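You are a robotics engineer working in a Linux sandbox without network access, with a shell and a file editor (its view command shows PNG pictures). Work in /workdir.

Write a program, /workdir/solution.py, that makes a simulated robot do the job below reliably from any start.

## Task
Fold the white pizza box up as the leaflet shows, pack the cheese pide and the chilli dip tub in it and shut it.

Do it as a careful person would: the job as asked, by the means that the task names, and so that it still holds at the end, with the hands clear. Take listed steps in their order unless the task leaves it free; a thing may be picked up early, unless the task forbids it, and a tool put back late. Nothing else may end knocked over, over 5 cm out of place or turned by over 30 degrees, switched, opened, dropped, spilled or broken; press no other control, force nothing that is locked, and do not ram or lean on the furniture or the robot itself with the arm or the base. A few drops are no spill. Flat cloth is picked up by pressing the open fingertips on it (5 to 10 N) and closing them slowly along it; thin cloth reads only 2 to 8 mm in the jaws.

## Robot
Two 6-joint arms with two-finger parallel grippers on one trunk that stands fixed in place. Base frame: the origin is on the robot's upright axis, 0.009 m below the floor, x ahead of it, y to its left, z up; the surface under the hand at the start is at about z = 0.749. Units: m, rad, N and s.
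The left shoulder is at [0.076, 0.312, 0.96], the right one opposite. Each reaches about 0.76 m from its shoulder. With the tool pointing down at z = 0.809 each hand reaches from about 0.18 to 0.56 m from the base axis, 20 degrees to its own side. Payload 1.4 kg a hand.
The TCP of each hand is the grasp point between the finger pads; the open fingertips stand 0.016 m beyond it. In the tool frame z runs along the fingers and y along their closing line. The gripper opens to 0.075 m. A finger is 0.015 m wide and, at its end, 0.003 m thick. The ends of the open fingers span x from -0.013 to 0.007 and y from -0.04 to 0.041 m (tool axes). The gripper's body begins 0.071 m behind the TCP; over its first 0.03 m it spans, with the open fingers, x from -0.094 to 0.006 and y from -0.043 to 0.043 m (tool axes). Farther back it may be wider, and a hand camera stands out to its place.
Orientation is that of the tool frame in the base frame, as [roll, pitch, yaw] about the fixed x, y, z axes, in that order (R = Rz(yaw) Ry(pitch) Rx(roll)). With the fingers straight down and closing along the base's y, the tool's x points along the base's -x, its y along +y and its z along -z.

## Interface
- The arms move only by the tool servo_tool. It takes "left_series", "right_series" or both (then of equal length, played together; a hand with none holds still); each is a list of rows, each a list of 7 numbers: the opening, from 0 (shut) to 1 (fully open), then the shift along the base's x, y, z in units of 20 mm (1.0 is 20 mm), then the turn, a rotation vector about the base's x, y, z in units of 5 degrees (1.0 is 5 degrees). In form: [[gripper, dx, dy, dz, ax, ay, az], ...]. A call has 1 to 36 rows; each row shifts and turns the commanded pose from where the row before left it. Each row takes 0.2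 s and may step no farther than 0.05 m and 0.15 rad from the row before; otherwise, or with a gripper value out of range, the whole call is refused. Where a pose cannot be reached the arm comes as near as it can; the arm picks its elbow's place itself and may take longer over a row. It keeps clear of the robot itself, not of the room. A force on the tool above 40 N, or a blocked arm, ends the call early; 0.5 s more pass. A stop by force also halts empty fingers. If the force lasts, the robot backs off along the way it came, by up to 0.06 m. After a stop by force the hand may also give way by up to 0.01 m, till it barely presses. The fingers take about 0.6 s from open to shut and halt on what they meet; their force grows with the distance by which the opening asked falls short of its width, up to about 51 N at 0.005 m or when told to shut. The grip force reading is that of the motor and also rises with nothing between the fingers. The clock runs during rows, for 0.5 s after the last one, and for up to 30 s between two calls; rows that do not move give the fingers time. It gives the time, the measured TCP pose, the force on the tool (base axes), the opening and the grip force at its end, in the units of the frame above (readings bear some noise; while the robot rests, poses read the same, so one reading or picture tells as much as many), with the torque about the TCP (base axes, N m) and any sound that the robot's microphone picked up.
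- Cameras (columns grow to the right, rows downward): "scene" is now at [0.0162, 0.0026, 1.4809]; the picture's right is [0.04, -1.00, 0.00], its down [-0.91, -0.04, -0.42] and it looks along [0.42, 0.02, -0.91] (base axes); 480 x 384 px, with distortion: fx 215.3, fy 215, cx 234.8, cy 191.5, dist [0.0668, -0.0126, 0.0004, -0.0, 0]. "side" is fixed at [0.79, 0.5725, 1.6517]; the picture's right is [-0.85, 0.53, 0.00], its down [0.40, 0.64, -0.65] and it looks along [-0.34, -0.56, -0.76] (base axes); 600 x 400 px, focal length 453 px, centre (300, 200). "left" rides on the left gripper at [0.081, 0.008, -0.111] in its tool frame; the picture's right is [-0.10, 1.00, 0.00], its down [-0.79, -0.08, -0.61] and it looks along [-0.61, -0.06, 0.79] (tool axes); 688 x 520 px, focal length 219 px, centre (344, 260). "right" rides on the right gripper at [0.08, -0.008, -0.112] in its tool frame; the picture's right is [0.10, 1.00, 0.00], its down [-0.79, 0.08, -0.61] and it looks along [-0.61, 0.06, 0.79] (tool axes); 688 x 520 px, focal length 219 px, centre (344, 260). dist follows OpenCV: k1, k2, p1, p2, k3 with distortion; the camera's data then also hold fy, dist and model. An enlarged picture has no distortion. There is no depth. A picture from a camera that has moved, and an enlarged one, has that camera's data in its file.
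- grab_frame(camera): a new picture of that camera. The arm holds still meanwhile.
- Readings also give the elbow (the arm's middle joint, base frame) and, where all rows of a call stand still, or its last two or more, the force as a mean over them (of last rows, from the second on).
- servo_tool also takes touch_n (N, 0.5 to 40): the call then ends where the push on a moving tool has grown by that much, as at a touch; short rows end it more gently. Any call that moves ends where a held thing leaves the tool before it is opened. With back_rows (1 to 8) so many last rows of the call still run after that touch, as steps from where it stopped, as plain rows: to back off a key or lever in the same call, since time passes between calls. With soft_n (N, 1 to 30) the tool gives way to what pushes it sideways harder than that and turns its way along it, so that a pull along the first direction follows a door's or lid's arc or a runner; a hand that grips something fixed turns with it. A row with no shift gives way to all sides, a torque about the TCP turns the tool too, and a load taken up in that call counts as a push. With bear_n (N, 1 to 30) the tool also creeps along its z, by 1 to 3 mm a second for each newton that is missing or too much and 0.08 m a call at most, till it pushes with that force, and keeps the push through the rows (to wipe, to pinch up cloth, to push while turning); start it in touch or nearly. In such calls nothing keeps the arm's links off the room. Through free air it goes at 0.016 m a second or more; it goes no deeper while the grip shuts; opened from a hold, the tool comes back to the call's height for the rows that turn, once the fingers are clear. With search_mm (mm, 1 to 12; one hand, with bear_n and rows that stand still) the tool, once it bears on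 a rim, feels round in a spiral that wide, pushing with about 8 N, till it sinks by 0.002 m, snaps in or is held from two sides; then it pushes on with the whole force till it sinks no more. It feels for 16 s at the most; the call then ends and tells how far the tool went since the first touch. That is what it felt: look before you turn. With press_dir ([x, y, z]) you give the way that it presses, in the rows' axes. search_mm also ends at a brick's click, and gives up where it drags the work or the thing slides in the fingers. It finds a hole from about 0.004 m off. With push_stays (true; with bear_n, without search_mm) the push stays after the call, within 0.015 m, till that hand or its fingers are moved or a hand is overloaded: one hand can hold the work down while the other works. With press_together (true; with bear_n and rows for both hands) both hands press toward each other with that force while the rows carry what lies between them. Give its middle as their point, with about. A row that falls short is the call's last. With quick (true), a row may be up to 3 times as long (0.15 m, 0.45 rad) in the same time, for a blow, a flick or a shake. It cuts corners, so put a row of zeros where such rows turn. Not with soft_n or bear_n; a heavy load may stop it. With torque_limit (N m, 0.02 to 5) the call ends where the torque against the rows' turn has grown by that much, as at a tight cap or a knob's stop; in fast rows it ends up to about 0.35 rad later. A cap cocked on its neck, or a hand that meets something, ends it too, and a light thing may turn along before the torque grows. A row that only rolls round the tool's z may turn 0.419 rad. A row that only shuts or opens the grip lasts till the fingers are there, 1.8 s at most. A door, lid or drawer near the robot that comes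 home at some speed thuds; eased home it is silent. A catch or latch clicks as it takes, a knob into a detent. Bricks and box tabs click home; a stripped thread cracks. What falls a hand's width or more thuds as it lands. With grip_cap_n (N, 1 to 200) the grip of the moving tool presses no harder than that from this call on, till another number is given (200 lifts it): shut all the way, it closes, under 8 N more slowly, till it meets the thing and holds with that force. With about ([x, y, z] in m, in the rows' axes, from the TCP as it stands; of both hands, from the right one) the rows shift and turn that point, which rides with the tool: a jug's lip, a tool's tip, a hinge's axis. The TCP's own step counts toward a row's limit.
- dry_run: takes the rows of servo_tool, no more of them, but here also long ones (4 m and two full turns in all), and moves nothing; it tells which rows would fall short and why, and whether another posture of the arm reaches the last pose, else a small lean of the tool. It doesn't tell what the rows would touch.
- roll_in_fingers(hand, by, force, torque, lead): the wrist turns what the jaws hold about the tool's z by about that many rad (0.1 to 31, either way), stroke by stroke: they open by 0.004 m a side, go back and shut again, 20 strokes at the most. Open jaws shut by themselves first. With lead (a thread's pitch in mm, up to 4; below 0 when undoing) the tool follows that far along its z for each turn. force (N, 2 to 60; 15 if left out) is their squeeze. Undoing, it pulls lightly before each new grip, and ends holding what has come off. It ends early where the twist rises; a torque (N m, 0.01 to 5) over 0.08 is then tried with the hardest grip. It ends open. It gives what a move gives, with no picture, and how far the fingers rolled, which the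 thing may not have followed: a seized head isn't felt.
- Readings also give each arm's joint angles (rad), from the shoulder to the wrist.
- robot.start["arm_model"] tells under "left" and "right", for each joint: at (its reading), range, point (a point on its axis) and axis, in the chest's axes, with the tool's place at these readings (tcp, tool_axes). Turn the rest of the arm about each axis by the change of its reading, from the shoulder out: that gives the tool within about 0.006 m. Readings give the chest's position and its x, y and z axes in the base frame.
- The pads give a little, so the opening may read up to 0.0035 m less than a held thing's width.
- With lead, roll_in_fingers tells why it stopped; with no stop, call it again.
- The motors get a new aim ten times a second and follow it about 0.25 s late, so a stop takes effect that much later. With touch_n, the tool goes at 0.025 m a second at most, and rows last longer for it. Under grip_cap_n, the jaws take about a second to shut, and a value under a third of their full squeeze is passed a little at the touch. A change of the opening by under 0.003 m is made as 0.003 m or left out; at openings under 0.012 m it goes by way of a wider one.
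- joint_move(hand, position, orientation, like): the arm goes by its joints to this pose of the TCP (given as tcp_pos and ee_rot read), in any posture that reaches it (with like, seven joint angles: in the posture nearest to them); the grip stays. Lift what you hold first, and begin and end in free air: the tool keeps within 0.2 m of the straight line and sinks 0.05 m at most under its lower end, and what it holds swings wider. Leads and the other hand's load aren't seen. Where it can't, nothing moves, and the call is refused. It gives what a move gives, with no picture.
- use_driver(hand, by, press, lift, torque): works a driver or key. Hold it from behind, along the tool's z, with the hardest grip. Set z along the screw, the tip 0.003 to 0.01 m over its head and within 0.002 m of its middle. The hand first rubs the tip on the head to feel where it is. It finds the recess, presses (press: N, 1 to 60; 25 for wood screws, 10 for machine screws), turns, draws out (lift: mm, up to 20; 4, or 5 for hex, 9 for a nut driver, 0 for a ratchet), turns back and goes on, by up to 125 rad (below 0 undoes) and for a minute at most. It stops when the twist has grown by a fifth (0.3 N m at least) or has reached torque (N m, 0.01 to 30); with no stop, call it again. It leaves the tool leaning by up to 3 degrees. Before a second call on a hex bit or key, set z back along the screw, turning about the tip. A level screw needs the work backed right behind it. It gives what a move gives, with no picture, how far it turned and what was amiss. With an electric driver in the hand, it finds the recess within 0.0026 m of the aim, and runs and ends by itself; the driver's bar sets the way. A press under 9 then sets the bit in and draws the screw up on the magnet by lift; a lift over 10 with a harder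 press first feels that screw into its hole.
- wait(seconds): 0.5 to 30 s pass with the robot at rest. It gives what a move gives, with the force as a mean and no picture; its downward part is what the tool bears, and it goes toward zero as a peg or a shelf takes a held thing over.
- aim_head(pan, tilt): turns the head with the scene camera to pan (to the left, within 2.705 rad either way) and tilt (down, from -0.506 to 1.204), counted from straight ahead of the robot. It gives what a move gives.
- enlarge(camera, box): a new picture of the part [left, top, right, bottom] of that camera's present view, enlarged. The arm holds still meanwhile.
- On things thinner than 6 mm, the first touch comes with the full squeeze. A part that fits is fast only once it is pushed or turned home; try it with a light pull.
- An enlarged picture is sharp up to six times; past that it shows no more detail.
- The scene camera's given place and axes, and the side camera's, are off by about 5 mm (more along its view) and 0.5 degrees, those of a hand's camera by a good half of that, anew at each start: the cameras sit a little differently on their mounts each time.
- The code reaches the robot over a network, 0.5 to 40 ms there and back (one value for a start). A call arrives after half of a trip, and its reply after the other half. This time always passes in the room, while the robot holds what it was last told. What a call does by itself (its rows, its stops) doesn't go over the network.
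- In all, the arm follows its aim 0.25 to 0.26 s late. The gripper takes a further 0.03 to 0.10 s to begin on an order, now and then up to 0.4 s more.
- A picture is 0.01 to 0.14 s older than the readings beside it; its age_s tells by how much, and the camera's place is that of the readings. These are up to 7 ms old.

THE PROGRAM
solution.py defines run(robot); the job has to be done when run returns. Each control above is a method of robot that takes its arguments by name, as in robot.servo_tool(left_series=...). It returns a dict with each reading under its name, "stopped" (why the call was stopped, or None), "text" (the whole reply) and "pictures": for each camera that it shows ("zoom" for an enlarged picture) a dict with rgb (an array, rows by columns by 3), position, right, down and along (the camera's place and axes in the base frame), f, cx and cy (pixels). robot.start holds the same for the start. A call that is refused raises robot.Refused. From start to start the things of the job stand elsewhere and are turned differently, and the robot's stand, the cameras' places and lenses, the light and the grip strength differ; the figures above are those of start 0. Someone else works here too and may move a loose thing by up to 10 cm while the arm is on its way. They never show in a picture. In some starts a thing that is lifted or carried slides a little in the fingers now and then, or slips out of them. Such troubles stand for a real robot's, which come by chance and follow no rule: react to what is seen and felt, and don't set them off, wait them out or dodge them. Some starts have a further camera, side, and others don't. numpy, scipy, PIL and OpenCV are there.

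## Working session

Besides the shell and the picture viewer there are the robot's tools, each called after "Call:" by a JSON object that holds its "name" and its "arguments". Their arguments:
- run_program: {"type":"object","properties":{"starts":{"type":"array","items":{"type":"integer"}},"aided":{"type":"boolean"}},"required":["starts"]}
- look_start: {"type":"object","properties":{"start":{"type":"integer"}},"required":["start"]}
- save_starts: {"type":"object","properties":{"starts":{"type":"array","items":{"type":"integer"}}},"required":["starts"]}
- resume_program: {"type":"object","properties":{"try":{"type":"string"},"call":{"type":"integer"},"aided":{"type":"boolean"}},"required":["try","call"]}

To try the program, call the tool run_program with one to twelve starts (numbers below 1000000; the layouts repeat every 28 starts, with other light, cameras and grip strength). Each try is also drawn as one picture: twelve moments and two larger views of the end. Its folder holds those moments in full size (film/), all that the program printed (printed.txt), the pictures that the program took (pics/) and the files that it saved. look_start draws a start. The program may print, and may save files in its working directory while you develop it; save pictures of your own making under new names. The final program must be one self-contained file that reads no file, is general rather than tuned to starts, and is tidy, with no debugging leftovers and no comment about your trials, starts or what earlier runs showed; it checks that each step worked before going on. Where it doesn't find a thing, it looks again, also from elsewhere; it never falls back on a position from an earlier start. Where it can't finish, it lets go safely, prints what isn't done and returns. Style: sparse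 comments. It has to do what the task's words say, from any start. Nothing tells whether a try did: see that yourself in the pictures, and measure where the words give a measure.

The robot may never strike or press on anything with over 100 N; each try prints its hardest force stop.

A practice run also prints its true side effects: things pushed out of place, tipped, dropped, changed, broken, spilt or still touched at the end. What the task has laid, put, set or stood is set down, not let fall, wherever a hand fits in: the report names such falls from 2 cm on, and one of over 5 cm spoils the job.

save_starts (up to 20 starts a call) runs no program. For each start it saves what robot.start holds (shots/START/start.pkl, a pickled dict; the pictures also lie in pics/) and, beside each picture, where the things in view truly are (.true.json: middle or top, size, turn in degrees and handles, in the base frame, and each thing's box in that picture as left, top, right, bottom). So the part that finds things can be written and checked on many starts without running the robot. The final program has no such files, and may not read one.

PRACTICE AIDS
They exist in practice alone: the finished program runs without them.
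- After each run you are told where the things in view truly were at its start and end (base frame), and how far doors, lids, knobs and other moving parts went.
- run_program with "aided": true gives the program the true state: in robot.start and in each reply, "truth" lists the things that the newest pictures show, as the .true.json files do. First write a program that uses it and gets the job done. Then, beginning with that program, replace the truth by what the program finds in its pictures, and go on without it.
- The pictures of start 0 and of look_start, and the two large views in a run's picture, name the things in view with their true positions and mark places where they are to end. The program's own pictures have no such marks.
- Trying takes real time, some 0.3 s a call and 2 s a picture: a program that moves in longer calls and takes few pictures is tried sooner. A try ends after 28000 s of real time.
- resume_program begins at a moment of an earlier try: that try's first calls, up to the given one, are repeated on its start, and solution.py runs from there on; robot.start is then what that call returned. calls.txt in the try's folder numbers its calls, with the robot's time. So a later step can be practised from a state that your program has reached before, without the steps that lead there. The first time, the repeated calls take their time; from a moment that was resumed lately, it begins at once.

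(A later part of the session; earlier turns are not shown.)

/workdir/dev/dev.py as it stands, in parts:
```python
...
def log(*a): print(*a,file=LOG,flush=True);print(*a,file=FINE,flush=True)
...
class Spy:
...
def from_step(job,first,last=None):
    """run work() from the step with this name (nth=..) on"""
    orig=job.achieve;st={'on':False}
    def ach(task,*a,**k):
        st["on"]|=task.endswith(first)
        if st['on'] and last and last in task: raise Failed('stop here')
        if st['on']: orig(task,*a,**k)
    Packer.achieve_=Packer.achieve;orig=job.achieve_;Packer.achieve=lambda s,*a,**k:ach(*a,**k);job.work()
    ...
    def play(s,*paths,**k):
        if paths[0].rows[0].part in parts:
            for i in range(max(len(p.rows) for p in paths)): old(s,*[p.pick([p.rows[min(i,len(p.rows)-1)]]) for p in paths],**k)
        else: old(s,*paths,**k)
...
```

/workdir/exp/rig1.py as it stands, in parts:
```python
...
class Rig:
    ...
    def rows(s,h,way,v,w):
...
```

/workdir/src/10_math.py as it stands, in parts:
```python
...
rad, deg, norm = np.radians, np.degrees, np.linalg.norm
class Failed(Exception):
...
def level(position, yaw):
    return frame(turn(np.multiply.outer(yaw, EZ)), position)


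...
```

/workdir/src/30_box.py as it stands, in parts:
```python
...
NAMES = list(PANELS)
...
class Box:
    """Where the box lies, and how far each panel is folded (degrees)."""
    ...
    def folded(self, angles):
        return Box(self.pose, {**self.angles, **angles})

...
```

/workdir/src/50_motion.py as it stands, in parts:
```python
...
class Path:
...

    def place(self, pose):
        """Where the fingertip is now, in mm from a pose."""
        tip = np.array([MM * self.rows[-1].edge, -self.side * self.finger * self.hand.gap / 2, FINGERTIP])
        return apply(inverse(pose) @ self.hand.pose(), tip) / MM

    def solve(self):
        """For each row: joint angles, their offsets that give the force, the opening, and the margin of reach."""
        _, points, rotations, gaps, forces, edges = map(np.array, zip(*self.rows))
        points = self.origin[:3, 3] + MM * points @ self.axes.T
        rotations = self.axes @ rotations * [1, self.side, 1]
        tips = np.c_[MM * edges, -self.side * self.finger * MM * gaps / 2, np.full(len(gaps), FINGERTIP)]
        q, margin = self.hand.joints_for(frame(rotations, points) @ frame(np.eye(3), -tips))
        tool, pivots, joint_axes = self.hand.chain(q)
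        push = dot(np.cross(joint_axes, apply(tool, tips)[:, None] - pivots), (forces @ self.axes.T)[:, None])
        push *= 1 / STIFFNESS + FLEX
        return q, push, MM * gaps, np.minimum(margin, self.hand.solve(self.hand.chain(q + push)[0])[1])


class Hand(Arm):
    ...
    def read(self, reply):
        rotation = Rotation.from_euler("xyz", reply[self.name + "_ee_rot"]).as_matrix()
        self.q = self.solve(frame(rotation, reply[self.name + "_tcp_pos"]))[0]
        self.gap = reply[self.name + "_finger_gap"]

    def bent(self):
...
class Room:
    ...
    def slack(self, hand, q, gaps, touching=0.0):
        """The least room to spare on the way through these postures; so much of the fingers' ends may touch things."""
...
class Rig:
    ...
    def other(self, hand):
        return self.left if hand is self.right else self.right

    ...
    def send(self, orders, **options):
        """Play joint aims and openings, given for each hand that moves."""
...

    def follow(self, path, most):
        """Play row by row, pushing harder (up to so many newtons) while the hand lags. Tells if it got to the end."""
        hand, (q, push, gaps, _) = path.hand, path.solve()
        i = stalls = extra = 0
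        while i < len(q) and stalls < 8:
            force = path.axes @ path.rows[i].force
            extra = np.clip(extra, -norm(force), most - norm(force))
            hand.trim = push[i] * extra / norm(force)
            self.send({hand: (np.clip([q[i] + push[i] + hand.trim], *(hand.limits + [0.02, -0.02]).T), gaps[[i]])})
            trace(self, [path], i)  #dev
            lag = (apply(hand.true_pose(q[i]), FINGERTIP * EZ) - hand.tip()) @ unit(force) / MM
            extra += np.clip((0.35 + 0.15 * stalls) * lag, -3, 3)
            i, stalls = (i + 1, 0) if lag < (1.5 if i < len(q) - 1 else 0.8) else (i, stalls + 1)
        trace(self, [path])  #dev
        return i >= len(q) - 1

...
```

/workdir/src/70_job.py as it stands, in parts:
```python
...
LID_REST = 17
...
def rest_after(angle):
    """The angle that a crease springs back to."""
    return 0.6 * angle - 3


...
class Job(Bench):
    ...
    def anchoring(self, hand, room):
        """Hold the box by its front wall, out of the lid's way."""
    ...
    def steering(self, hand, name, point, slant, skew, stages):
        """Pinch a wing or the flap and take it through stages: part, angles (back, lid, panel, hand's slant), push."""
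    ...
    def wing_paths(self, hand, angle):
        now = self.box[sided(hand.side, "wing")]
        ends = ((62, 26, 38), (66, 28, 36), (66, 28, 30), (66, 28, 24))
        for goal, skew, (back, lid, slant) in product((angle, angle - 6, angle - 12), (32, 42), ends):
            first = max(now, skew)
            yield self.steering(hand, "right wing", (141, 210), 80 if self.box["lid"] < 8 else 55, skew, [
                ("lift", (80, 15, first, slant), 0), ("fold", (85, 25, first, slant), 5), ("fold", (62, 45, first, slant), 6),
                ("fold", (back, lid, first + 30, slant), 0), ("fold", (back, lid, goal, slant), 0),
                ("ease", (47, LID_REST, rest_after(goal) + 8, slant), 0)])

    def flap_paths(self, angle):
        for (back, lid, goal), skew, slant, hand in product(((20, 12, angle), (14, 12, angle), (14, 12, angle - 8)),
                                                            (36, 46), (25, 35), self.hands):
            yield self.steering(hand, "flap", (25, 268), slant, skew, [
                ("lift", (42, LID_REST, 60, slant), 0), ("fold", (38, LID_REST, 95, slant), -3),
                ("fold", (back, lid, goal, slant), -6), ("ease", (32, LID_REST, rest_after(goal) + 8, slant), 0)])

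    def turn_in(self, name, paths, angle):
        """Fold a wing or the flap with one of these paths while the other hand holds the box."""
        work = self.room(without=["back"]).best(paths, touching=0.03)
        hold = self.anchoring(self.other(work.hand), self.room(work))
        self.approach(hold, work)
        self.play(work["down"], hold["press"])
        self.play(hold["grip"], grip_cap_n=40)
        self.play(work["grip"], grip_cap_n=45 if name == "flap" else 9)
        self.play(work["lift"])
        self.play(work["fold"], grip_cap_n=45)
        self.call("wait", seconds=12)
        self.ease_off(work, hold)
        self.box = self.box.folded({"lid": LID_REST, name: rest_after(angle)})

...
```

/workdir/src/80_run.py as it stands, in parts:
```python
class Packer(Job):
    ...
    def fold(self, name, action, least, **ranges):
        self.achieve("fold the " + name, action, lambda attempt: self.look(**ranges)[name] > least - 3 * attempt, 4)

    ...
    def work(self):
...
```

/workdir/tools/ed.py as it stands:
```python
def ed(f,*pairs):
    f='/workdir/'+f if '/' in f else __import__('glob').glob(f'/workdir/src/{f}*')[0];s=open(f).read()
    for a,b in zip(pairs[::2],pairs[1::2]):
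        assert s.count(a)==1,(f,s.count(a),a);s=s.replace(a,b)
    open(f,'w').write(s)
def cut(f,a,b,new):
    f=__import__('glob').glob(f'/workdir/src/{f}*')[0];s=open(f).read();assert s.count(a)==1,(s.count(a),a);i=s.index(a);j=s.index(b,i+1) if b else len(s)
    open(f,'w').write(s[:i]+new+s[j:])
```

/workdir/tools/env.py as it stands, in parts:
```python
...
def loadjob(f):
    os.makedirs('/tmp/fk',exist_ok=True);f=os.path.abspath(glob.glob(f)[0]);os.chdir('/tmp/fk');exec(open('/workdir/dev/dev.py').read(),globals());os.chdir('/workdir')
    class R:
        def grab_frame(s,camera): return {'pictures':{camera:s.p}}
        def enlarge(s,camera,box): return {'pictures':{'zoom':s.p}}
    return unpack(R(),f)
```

```bash
cd /workdir && python3 - <<'E'
exec(open('tools/ed.py').read())
ed('50','''        self.gap = reply[self.name + "_finger_gap"]
''','''        self.gap, self.squeeze = reply[self.name + "_finger_gap"], reply[self.name + "_finger_force"]
''','''    def follow(self, path, most):''','''    def clamp(self, hand):
        """Pinch card with the whole force; fingers that have halted on it askew have to open a little first."""
        for gap in (0, hand.gap + 0.004, 0):
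            self.send({hand: (np.array([hand.aim]), np.array([gap]))}, grip_cap_n=200)
            if hand.squeeze > 20:
                break
        log("     clamp", hand.squeeze, hand.gap)  #dev
        if hand.gap < 0.0008:
            raise Failed("the card is not in the %s hand" % hand.name)

    def follow(self, path, most):''')
cut('50','    def place(self, pose):','    def solve(self):\n        """For each row','')
ed('70','''        self.play(work["fold"], grip_cap_n=45)
''','''        self.clamp(work.hand)
        self.play(work["fold"])
''')
E
grep -n "\.place(" src/* dev/dev.py; tools/build <<'E'
FROM='071_start7/cp319'
def script(job,resumed): from_step(job,'right wing')
E
```

```text
(no output)
```

Call:
{"name": "resume_program", "arguments": {"try": "071_start7", "call": 319, "aided": true}}

```text
start 7: the program ran to its end; ended at 972 s after 110 calls; force stops 0; side effects: none; picture: runs/077_start7/film.png
truly, at the start (base frame, m): white pizza box middle [0.397, 0.043, 0.742], turned -94.0 degrees; cheese pide middle [0.496, 0.372, 0.757], turned 45.0 degrees; white pizza box inside top [0.399, 0.043, 0.743], turned -94.0 degrees; chilli dip tub middle [0.351, -0.216, 0.756], turned 119.0 degrees; white pizza box right front ear middle [0.291, -0.095, 0.742], turned to -0.0 degrees (shut 90.0, open 0.0); white pizza box left front ear middle [0.31, 0.193, 0.742], turned to -0.0 degrees (shut 90.0, open 0.0); white pizza box left side middle [0.406, 0.186, 0.742], turned to 0.0 degrees (shut 90.0, open 0.0); white pizza box right side middle [0.388, -0.101, 0.742], turned to 0.0 degrees (shut 90.0, open 0.0); white pizza box front wall middle [0.303, 0.049, 0.742], turned to -0.0 degrees (shut 90.0, open 0.0);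 white pizza box wall top middle [0.277, 0.051, 0.742], turned to -0.0 degrees (shut 90.0, open 0.0); white pizza box left back ear middle [0.5, 0.18, 0.742], turned to 0.0 degrees (shut 90.0, open 0.0); white pizza box inner wall middle [0.252, 0.052, 0.742], turned to -0.0 degrees (shut 90.0, open 0.0); white pizza box right back ear middle [0.481, -0.107, 0.742], turned to 0.0 degrees (shut 90.0, open 0.0); white pizza box back wall middle [0.491, 0.036, 0.742], turned to -0.0 degrees (shut 90.0, open 0.0); white pizza box left lid wing middle [0.592, 0.164, 0.742], turned to 0.0 degrees (shut 90.0, open 0.0); pide board middle [0.496, 0.372, 0.743], turned -43.0 degrees
truly, at the end (base frame, m): white pizza box middle [0.388, -0.002, 0.742], turned -93.0 degrees; cheese pide middle [0.379, 0.013, 0.754], turned -102.0 degrees; white pizza box inside top [0.39, -0.002, 0.743], turned -93.0 degrees; chilli dip tub middle [0.413, -0.072, 0.759], turned 106.0 degrees; pide board middle [0.495, 0.372, 0.743], turned -43.0 degrees
truly, parts that move: white pizza box right front ear turns from 90 (shut) to 0 (open) degrees: -0 at the start, -28.3 to 152.6 on the way, 89.6 at the end; white pizza box left front ear turns from 90 (shut) to 0 (open) degrees: -0 at the start, -18 to 152.6 on the way, 89.6 at the end; white pizza box left side turns from 90 (shut) to 0 (open) degrees: 0 at the start, 0 to 142.4 on the way, 90.8 at the end; white pizza box right side turns from 90 (shut) to 0 (open) degrees: 0 at the start, 0 to 146.7 on the way, 89.5 at the end; white pizza box front wall turns from 90 (shut) to 0 (open) degrees: -0 at the start, -0 to 91.5 on the way, 89.3 at the end; white pizza box wall top turns from 90 (shut) to 0 (open) degrees: -0 at the start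, -0 to 96 on the way, 87.6 at the end; white pizza box left back ear turns from 90 (shut) to 0 (open) degrees: 0 at the start, -17.9 to 153.7 on the way, 90.6 at the end; white pizza box inner wall turns from 90 (shut) to 0 (open) degrees: -0 at the start, -0 to 109.5 on the way, 91.5 at the end
```

```bash
cd /workdir; cat runs/077_start7/log.txt | cut -c1-170 | sed 's/ RS=.*LB=[0-9/?]*//' | head -130
```

```text
resume /workdir/runs/071_start7/cp319_682.pkl
    plan right 13 #8
    plan left 8 #0
    sight left 262 264 3.6
     r.down (141 167 104) e(0 0 2) F(-1 1 0) l.press (82 -66 24) e(2 2 2) F(-1 0 -2) g31 
     l.grip (80 -65 25) e(0 3 3) F(-1 0 -12) g9  box+[ 4  0  0 -1  0]
     r.grip (139 160 107) e(1 1 -4) F(0 0 1) g6  back=48 RW=18
     r.lift (142 60 137) e(4 2 -1) F(-1 1 -1) g3  lid=7 RW=27 box+[2 2 2 2 1]
     clamp 50.0 0.0023
     r.fold (87 75 133) e(-11 -8 -2) F(1 2 -1) g2  inner=89 back=68 lid=19 flap=-7 RW=142 box+[-2  0 -2 -1 -1]
     r.ease (114 121 127) e(-2 -1 -2) F(0 0 1)  back=45 lid=10 flap=-1 RW=85
     r.leave (114 111 174) e(-1 -1 -4) F(0 0 1) 
     l.leave (83 -69 60) e(3 -1 -2) F(0 0 1)  box+[-2  0  0  0  0]
   look 334 297/361 [376.   5.] -89 [-4. -3.] front=90/89? rim=90/90? inner=90/89? back=39/45? lid=17/10?
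== CP 334 fold the right wing t 732 real 730
    plan left 13 #0
    plan right 5 #1
    sight right 257 258 4.5
     l.down (143 158 114) e(2 0 6) F(-1 0 -1) r.press (77 -65 23) e(-3 3 1) F(0 0 1) 
     r.grip (77 -66 22) e(-3 2 0) F(1 0 -9) g9  box+[3 1 0 1 0]
     l.grip (143 146 113) e(6 -1 -2) F(-1 0 -1) g7  back=48 LW=12
     l.lift (146 61 136) e(9 3 -2) F(-1 0 -1) g7  lid=15
     clamp 50.1 0.0023
     l.fold (96 77 133) e(-1 -8 -2) F(1 1 0) g2  back=64 lid=22 flap=-13 LW=148 box+[-2  0  0  1  0]
     l.ease (117 120 130) e(2 -3 1) F(0 0 -1)  back=47 lid=15 flap=-1 LW=88
     l.leave (115 111 172) e(3 0 -5) F(0 0 1) 
     r.leave (80 -70 59) e(0 -2 -3) F(1 0 3)  rim=89
   look 352 306/357 [377.   5.] -88 [-5. -3.] front=90/89? rim=90/89? inner=90/90? back=44/46? lid=17/14?
== CP 352 fold the left wing t 793 real 815
    plan left 15 #2
    plan right 8 #0
    sight right 252 257 3.8
     l.down (30 177 170) e(5 0 4) F(-1 0 -1) r.press (78 -65 23) e(-2 3 1) F(0 0 0) g31 
     r.grip (77 -65 23) e(-3 3 1) F(0 0 -9) g9  box+[4 0 0 0 0]
     l.grip (28 168 173) e(3 2 5) F(-1 1 -2) g6  back=44 lid=20 flap=23
     l.lift (29 164 164) e(4 0 2) F(-1 2 -2) g2  back=39 flap=59
     clamp 50.3 0.0021
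     l.fold (24 212 112) e(-1 3 19) F(0 6 2) g2  back=24 lid=10 flap=127 box+[16 -3  4 -1  3]
     l.ease (26 186 141) e(1 2 1) F(0 0 0)  back=34 lid=12 flap=77 box+[-2  0 -2  0 -1]
     l.leave (56 158 167) e(2 1 -2) F(0 0 0) 
     r.leave (82 -67 58) e(2 1 -4) F(0 -1 3)  back=36 box+[-4  1 -2  0 -2]
   look 368 243/292 [390.   4.] -88 [-5. -3.] front=90/89? rim=90/88? inner=90/91? back=32/36? lid=17/12? flap=72/76? RS=89/89? RF=92/90? RB=92/92? RW=83/85? LS=89/91? LF
== CP 368 fold the flap t 842 real 884
   found tub [ 316. -306.] 0 [-6. -3.] 89.0 0
  shift to [0.37 0.  ] -89.99999999999999
    plan left 44 #0
    sight left 146 138 4.1
     l.down (2 -68 34) e(2 0 6) F(-1 0 -3) 
     l.grip (3 -69 32) e(3 -1 4) F(0 0 -2) g9  inner=92 box+[2 0 0 0 0]
     l.slide (0 -83 32) e(1 5 4) F(-1 0 -2) g9  box+[-14  -4   0  -1   0]
     l.leave (5 -89 71) e(5 -1 -2) F(0 0 0) 
   look 379 243/293 [378.  -0.] -89 [-5. -3.] front=90/89? rim=90/88? inner=90/92? back=32/36? lid=17/12? flap=72/76? RS=89/89? RF=92/90? RB=92/92? RW=83/85? LS=89/91? LF
== CP 379 move the box within reach t 864 real 903
   look 380 244/293 [378.  -0.] -89 [-5. -3.] front=90/89? rim=90/88? inner=90/92? back=32/36? lid=17/12? flap=72/76? RS=89/89? RF=92/90? RB=92/92? RW=83/85? LS=89/91? LF
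   found pide [486. 367.] 45 [-10.  -5.] 45.0 0
    plan left 7 #4
   found pide [489. 367.] 45 [-7. -5.] 45.0 0
     l.down (486 369 761) e(1 2 4) F(0 0 -2) 
     l.grip (485 368 758) e(-1 1 1) F(0 0 -1) g51 
     l.lift (479 367 760) e(-6 0 -9) F(0 0 3) g48 
     l.carry (371 10 831) e(-3 3 -5) F(0 0 1) g48 
     l.lower (372 9 755) e(-2 2 3) F(1 0 -1) g48 
     l.leave (369 12 823) e(-5 4 -4) F(0 0 1) 
   look 394 241/293 [378.  -0.] -89 [-5. -3.] front=90/89? rim=90/88? inner=90/92? back=32/36? lid=17/12? flap=72/76? RS=89/89? RF=92/90? RB=92/92? RW=83/85? LS=89/91? LF
   found pide [368.  10.] 84 [-10.  -3.] -96.0 0
== CP 396 pack the pide t 894 real 937
   look 397 241/293 [378.  -0.] -89 [-5. -3.] front=90/89? rim=90/88? inner=90/92? back=32/36? lid=17/12? flap=72/76? RS=89/89? RF=92/90? RB=92/92? RW=83/85? LS=89/91? LF
   found tub [ 316. -306.] 0 [-6. -3.] 89.0 0
    plan right 4 #14
   found tub [ 314. -305.] 0 [-8. -1.] 89.0 0
     r.down (319 -303 761) e(3 3 1) F(0 -1 -1) 
     r.grip (317 -304 760) e(1 2 -1) F(0 0 0) g47 
     r.lift (316 -304 770) e(0 2 -2) F(0 0 1) g47 
     r.carry (406 -69 845) e(3 1 2) F(0 0 -1) g47 
     r.lower (407 -68 764) e(4 2 4) F(0 0 -2) g47  RB=85
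     r.leave (403 -70 830) e(0 0 -5) F(0 0 1)  box+[ 4 -5  0 -1  0]
   look 411 242/292 [382.  -5.] -90 [-5. -3.] front=90/89? rim=90/88? inner=90/92? back=32/36? lid=17/12? flap=72/76? RS=89/89? RF=92/90? RB=92/85? RW=83/85? LS=89/91? LF
   found tub [410. -74.] 0 [-5. -3.] 109.0 0
== CP 413 pack the tub t 922 real 965
    plan right 19 #1
    plan left 13 #1
    sight left 229 228 2.3
     l.down (51 -69 39) e(1 -2 2) F(-1 2 -2) r.down (83 176 47) e(-2 -2 -4) F(0 0 0) 
     l.grip (51 -69 38) e(1 -2 1) F(0 1 -1) g14 
     r.fold (45 -20 104) e(0 -3 -6) F(0 -1 -2)  lid=60 RB=90 RW=87 box+[1 2 0 2 0]
     l.tuck (54 -66 41) e(4 2 2) F(-1 -1 -1) g9 r.tuck (41 -16 105) e(-4 8 5) F(0 -1 -3)  lid=68 flap=98 box+[ 1 -1  0 -3  0]
     l.lower (52 -72 40) e(2 -4 1) F(0 1 0) g10 r.lower (42 -25 88) e(-3 7 5) F(0 -1 -3)  lid=74 flap=95 box+[-4  1  0  0  0]
     l.enter (51 -71 40) e(1 -3 1) F(-2 2 -2) g11 r.enter (42 -27 79) e(-3 8 6) F(-1 -1 -4)  lid=79 flap=97
     l.shut (51 -72 41) e(1 -4 2) F(-1 2 -3) g11 r.shut (44 -32 66) e(-1 5 1) F(-1 0 -3)  lid=85 flap=93
     l.leave (91 -95 73) e(1 0 -2) F(1 -1 3)  back=86 box+[ 3 -2  0 -2  0]
     r.press (46 -36 45) e(1 2 -1) F(0 0 -8)  back=90 lid=93 flap=87
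     r.leave (63 -40 100) e(-2 -2 -5) F(2 0 3) 
   look 429 126/235 [400.  -9.] -93 [12. -7.] front=90/89? rim=90/88? inner=90/92? back=88/90? lid=92/93? flap=88/87? RS=89/90? RF=92/90? RB=92/90? RW=83/88? LS=89/91? LF
    dark 10
== CP 429 shut the box t 972 real 1038
```

```bash
cd /workdir && cat tools/env.py; cat > /tmp/w.py <<'E'
exec(open('/workdir/tools/env.py').read())
EARS={n:92 for n in NAMES if 'ear' in n};ROLL={'front':90,'rim':90,'inner':90,'left side':89,'right side':89}
for k,f in enumerate(sorted(glob.glob('/workdir/runs/071*/cp66_*'))):
    j=loadjob(f);j.places={};j.clutter=np.zeros((1,3))
    j.box=Box(level([float(sys.argv[1]),0,j.table],rad(-90))).folded({**EARS,**ROLL,'back':42})
    out=[]
    for h in (j.right,j.left):
        room=j.room(without=['back'])
        for i,p in enumerate(j.wing_paths(h,152)):
            if i in (0,2):
                q,push,g,m=p.solve();r=m.argmin();d=np.minimum(q[r]-h.limits[:,0],h.limits[:,1]-q[r])
                out.append(f"{h.name[0]}{i}: m{m.min():.2f} {p.rows[r].part}{r}/{len(q)} j{d.argmin()+1}={q[r][d.argmin()]:.2f} s{room.slack(h,q,g,.03)*1000:.0f}")
        j.box=j.box.folded({'lid':17,'right wing':90})
    print(f.split('start')[1].split('/')[0],*out,sep=' | ')
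E
export OMP_NUM_THREADS=1; python3 /tmp/w.py .378
```

```text
import pickle,json,glob,time,sys,os
for f in sorted(glob.glob('/workdir/src/*.py')): exec(compile(open(f).read(),f,'exec'))
np.set_printoptions(precision=2,suppress=True,linewidth=170)
def truth(s):
    T={}
    for f in glob.glob(f'/workdir/shots/{s}/pics/*.true.json'):
        for t in json.load(open(f))['things']: T[t['name']]=t
    return T
def start(s): return pickle.load(open(f'/workdir/shots/{s}/start.pkl','rb'))
def pic(f):
    p=json.load(open(f[:-4]+'.json'));p['rgb']=cv2.imread(f)[...,::-1].copy();return p
def draw(view,box,k=2):
    im=cv2.resize((view.rgb-8).clip(0,255).astype(np.uint8),None,fx=k,fy=k)
    for u in view.project(box.outline(view.eye)[1])*k: cv2.circle(im,tuple(int(x) for x in u),1,(255,0,0),-1)
    return im
def save(ims,cols=2,f='/workdir/pics/m0.png'):
    h=max(i.shape[0] for i in ims);w=max(i.shape[1] for i in ims);M=np.zeros((h*-(-len(ims)//cols),w*cols,3),np.uint8)
    for k,i in enumerate(ims): M[k//cols*h:,k%cols*w:][:i.shape[0],:i.shape[1]]=i
    cv2.imwrite(f,M[...,::-1])
def loadjob(f):
    os.makedirs('/tmp/fk',exist_ok=True);f=os.path.abspath(glob.glob(f)[0]);os.chdir('/tmp/fk');exec(open('/workdir/dev/dev.py').read(),globals());os.chdir('/workdir')
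    class R:
        def grab_frame(s,camera): return {'pictures':{camera:s.p}}
        def enlarge(s,camera,box): return {'pictures':{'zoom':s.p}}
    return unpack(R(),f)
10 | r0: m0.15 fold47/63 j4=1.38 s87 | r2: m-0.25 leave64/65 j4=1.68 s84 | l0: m0.18 fold45/61 j4=1.35 s116 | l2: m-0.20 leave60/61 j4=1.69 s88
11 | r0: m0.09 fold47/63 j4=1.44 s87 | r2: m-0.39 leave64/65 j4=1.70 s82 | l0: m0.04 leave60/61 j4=1.45 s104 | l2: m-0.48 leave60/61 j4=1.73 s81
12 | r0: m0.02 leave62/63 j4=1.40 s87 | r2: m-0.51 leave64/65 j4=1.67 s76 | l0: m0.17 fold45/61 j4=1.36 s104 | l2: m-0.33 leave60/61 j4=1.67 s82
15 | r0: m0.14 fold47/63 j4=1.40 s87 | r2: m-0.34 leave64/65 j4=1.70 s81 | l0: m0.13 fold45/61 j4=1.41 s109 | l2: m-0.36 leave60/61 j4=1.69 s79
17 | r0: m0.15 fold47/63 j4=1.39 s87 | r2: m-0.26 leave64/65 j4=1.69 s85 | l0: m0.15 fold45/61 j4=1.38 s101 | l2: m-0.26 leave60/61 j4=1.70 s85
18 | r0: m0.19 fold47/63 j4=1.34 s86 | r2: m-0.15 leave64/65 j4=1.66 s86 | l0: m0.17 fold45/61 j4=1.37 s115 | l2: m-0.24 leave60/61 j4=1.68 s83
23 | r0: m0.23 fold47/63 j4=1.31 s85 | r2: m-0.07 leave64/65 j4=1.54 s85 | l0: m0.10 fold45/61 j4=1.43 s106 | l2: m-0.29 leave60/61 j4=1.72 s86
24 | r0: m0.02 fold47/63 j4=1.52 s87 | r2: m-0.48 leave64/65 j4=1.73 s80 | l0: m0.08 fold45/61 j4=1.46 s103 | l2: m-0.42 leave60/61 j4=1.74 s80
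5 | r0: m0.12 fold47/63 j4=1.41 s87 | r2: m-0.29 leave64/65 j4=1.70 s83 | l0: m0.19 fold45/61 j4=1.34 s116 | l2: m-0.16 leave60/61 j4=1.69 s89
6 | r0: m0.15 fold47/63 j4=1.38 s87 | r2: m-0.26 leave64/65 j4=1.70 s83 | l0: m0.18 fold45/61 j4=1.35 s117 | l2: m-0.19 leave60/61 j4=1.66 s86
7 | r0: m0.08 fold47/63 j4=1.46 s87 | r2: m-0.41 leave64/65 j4=1.71 s80 | l0: m0.18 fold45/61 j4=1.36 s117 | l2: m-0.24 leave60/61 j4=1.67 s88
8 | r0: m0.24 fold47/63 j4=1.29 s85 | r2: m-0.05 leave64/65 j4=1.53 s85 | l0: m0.17 fold45/61 j4=1.37 s104 | l2: m-0.22 leave60/61 j4=1.69 s87
```

```bash
cd /workdir && cat > /tmp/w.py <<'E'
exec(open('/workdir/tools/env.py').read())
EARS={n:92 for n in NAMES if 'ear' in n};ROLL={'front':90,'rim':90,'inner':90,'left side':89,'right side':89}
J=[loadjob(f) for f in sorted(glob.glob('/workdir/runs/071*/cp66_*'))]
for back,lid,slant,eb in [(62,26,38,47),(66,28,38,47),(66,28,38,52),(66,28,42,47),(66,28,42,52),(68,32,44,50),(68,32,48,50),(70,36,52,47)]:
  R=[]
  for j in J:
    j.places={};j.clutter=np.zeros((1,3))
    j.box=Box(level([float(sys.argv[1]),0,j.table],rad(-90))).folded({**EARS,**ROLL,'back':42})
    for h in (j.right,j.left):
        first=32;goal=152
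        p=j.steering(h, "right wing", (141, 210), 80 if j.box["lid"] < 8 else 55, 32, [
                ("lift", (80, 15, first, slant), 0), ("fold", (85, 25, first, slant), 5), ("fold", (62, 45, first, slant), 6),
                ("fold", (back, lid, first + 30, slant), 0), ("fold", (back, lid, goal, slant), 0),
                ("ease", (eb, LID_REST, rest_after(goal) + 8, slant), 0)])
        m=p.solve()[3];parts=np.array([r.part for r in p.rows])
        globals()['log']=lambda *a:SL.append(a[2]);SL=[];globals()['why']=lambda *a:0
        try: j.anchoring(j.other(h),j.room(p))
        except Failed: SL=[-9]
        R.append([m[np.isin(parts,P)].min() for P in (['start','down','grip'],['lift'],['fold'],['ease','leave'])]+SL)
        j.box=j.box.folded({'lid':17,'right wing':90})
  print(back,lid,slant,eb,np.min(R,0),np.median(R,0))
E
export OMP_NUM_THREADS=1; python3 /tmp/w.py .378
```

```text
62 26 38 47 [0.258 0.557 0.021 0.016 5.   ] [0.504 0.627 0.153 0.225 5.   ]
66 28 38 47 [0.258 0.557 0.195 0.016 4.   ] [0.504 0.627 0.243 0.227 4.   ]
66 28 38 52 [0.258 0.557 0.195 0.282 4.   ] [0.504 0.627 0.243 0.394 4.   ]
66 28 42 47 [0.258 0.561 0.146 0.251 1.   ] [0.504 0.63  0.194 0.365 1.   ]
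66 28 42 52 [0.258 0.561 0.146 0.268 1.   ] [0.504 0.63  0.194 0.373 1.   ]
68 32 44 50 [ 0.258  0.559  0.038  0.165 -9.   ] [ 0.504  0.631  0.088  0.215 -9.   ]
68 32 48 50 [ 0.258  0.557 -0.033  0.103 -9.   ] [ 0.504  0.633  0.018  0.154 -9.   ]
70 36 52 47 [ 0.258  0.554 -0.235 -0.068 -9.   ] [ 0.504  0.639 -0.179 -0.011 -9.   ]
```

```bash
cd /workdir && python3 - <<'E'
exec(open('tools/ed.py').read())
cut('70','        ends = ((62, 26, 38)','    def flap_paths','''        for goal, skew, extra in product((angle, angle - 6), (32, 42), (0, 2, 4, 6)):
            first, back, lid = max(now, skew), 62 + extra, 26 + extra / 2
            yield self.steering(hand, "right wing", (141, 210), 80 if self.box["lid"] < 8 else 55, skew, [
                ("lift", (80, 15, first, 38), 0), ("fold", (85, 25, first, 38), 5), ("fold", (62, 45, first, 38), 6),
                ("fold", (back, lid, first + 30, 38), 0), ("fold", (back, lid, goal, 38), 0),
                ("ease", (47 + 1.5 * extra, LID_REST, rest_after(goal) + 8, 38), 0)])

''')
E
export OMP_NUM_THREADS=1; python3 tools/feas.py wing .345,.36,.38,.39 4,-4,0
```

```text
['10', '11', '12', '15', '17', '18', '23', '24', '5', '6', '7', '8']
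0.345  1/0s5,1/0s5  1/1s5,1/0s5  1/0s5,1/0s5  1/0s5,0/0s5  1/0s5,1/0s5  1/0s5,1/0s5  1/0s5,0/8s8  0/8s8,1/0s5  1/0s5,1/0s5  1/0s5,0/0s5  1/1s5,1/0s5  1/0s5,1/0s5
0.36  0/0s5,1/0s5  1/0s5,1/1s5  1/1s5,0/0s5  0/0s5,1/0s5  1/0s5,1/0s5  1/0s5,0/0s5  0/0s5,1/0s5  1/1s5,1/1s5  1/0s5,0/0s5  1/0s5,1/0s5  1/1s5,1/0s5  1/0s5,0/0s5
0.38  1/0s5,1/0s5  1/1s5,1/2s4  1/1s5,1/1s5  1/0s5,0/0s5  1/1s5,1/1s5  0/0s5,1/0s5  1/0s5,1/1s5  1/1s5,1/2s4  1/1s5,1/0s5  1/0s5,1/0s5  1/1s5,0/0s5  0/0s5,1/0s5
0.39  1/1s5,1/1s5  1/2s4,1/6s4  1/1s5,1/1s5  1/1s5,1/1s5  1/1s5,1/1s5  0/0s5,1/0s5  1/0s5,1/2s4  2/3s1,1/6s4  1/1s5,1/0s5  1/1s5,1/1s5  1/2s4,1/1s5  1/0s5,1/0s5
```

```bash
cd /workdir && python3 - <<'E'
exec(open('tools/ed.py').read())
ed('80','least - 3 * attempt','least - attempt ** 2')
E
tools/build <<'E'
def script(job,resumed): job.work()
E
cat tools/sum
```

```text
#!/usr/bin/env python3
import sys,glob,re,os
n=sys.argv[1] if sys.argv[1:] else sorted(os.listdir('/workdir/runs'))[-1][:3]
for d in sorted(glob.glob(f'/workdir/runs/{n}_*'),key=lambda d:int(d.split('start')[1])):
    L=open(d+'/log.txt').read().split('\n');cp='';out=[];A={}
    for l in L:
        if l.startswith('== CP'): cp=l[6:]
        if l.startswith('AGAIN'): out.append('again:'+l[6:].replace('fold the ','').replace('right ','R').replace('left ','L').replace('front ear','F').replace('back ear','B')[:14])
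        if l.startswith('ERROR'): out.append('\n    ERR after CP '+cp.split(' t ')[0]+': '+l[6:130]+'\n   ')
        if '!!' in l and 'click' not in l: out.append('['+l.strip()[3:90]+']')
        if 'look' not in l:
            A.update(re.findall(r' (\w+)=(-?\d+)',l))
    print(d.split('_')[-1],'|',cp,'|',*out,'\n     ',' '.join(f'{k}{v}' for k,v in A.items()))
```

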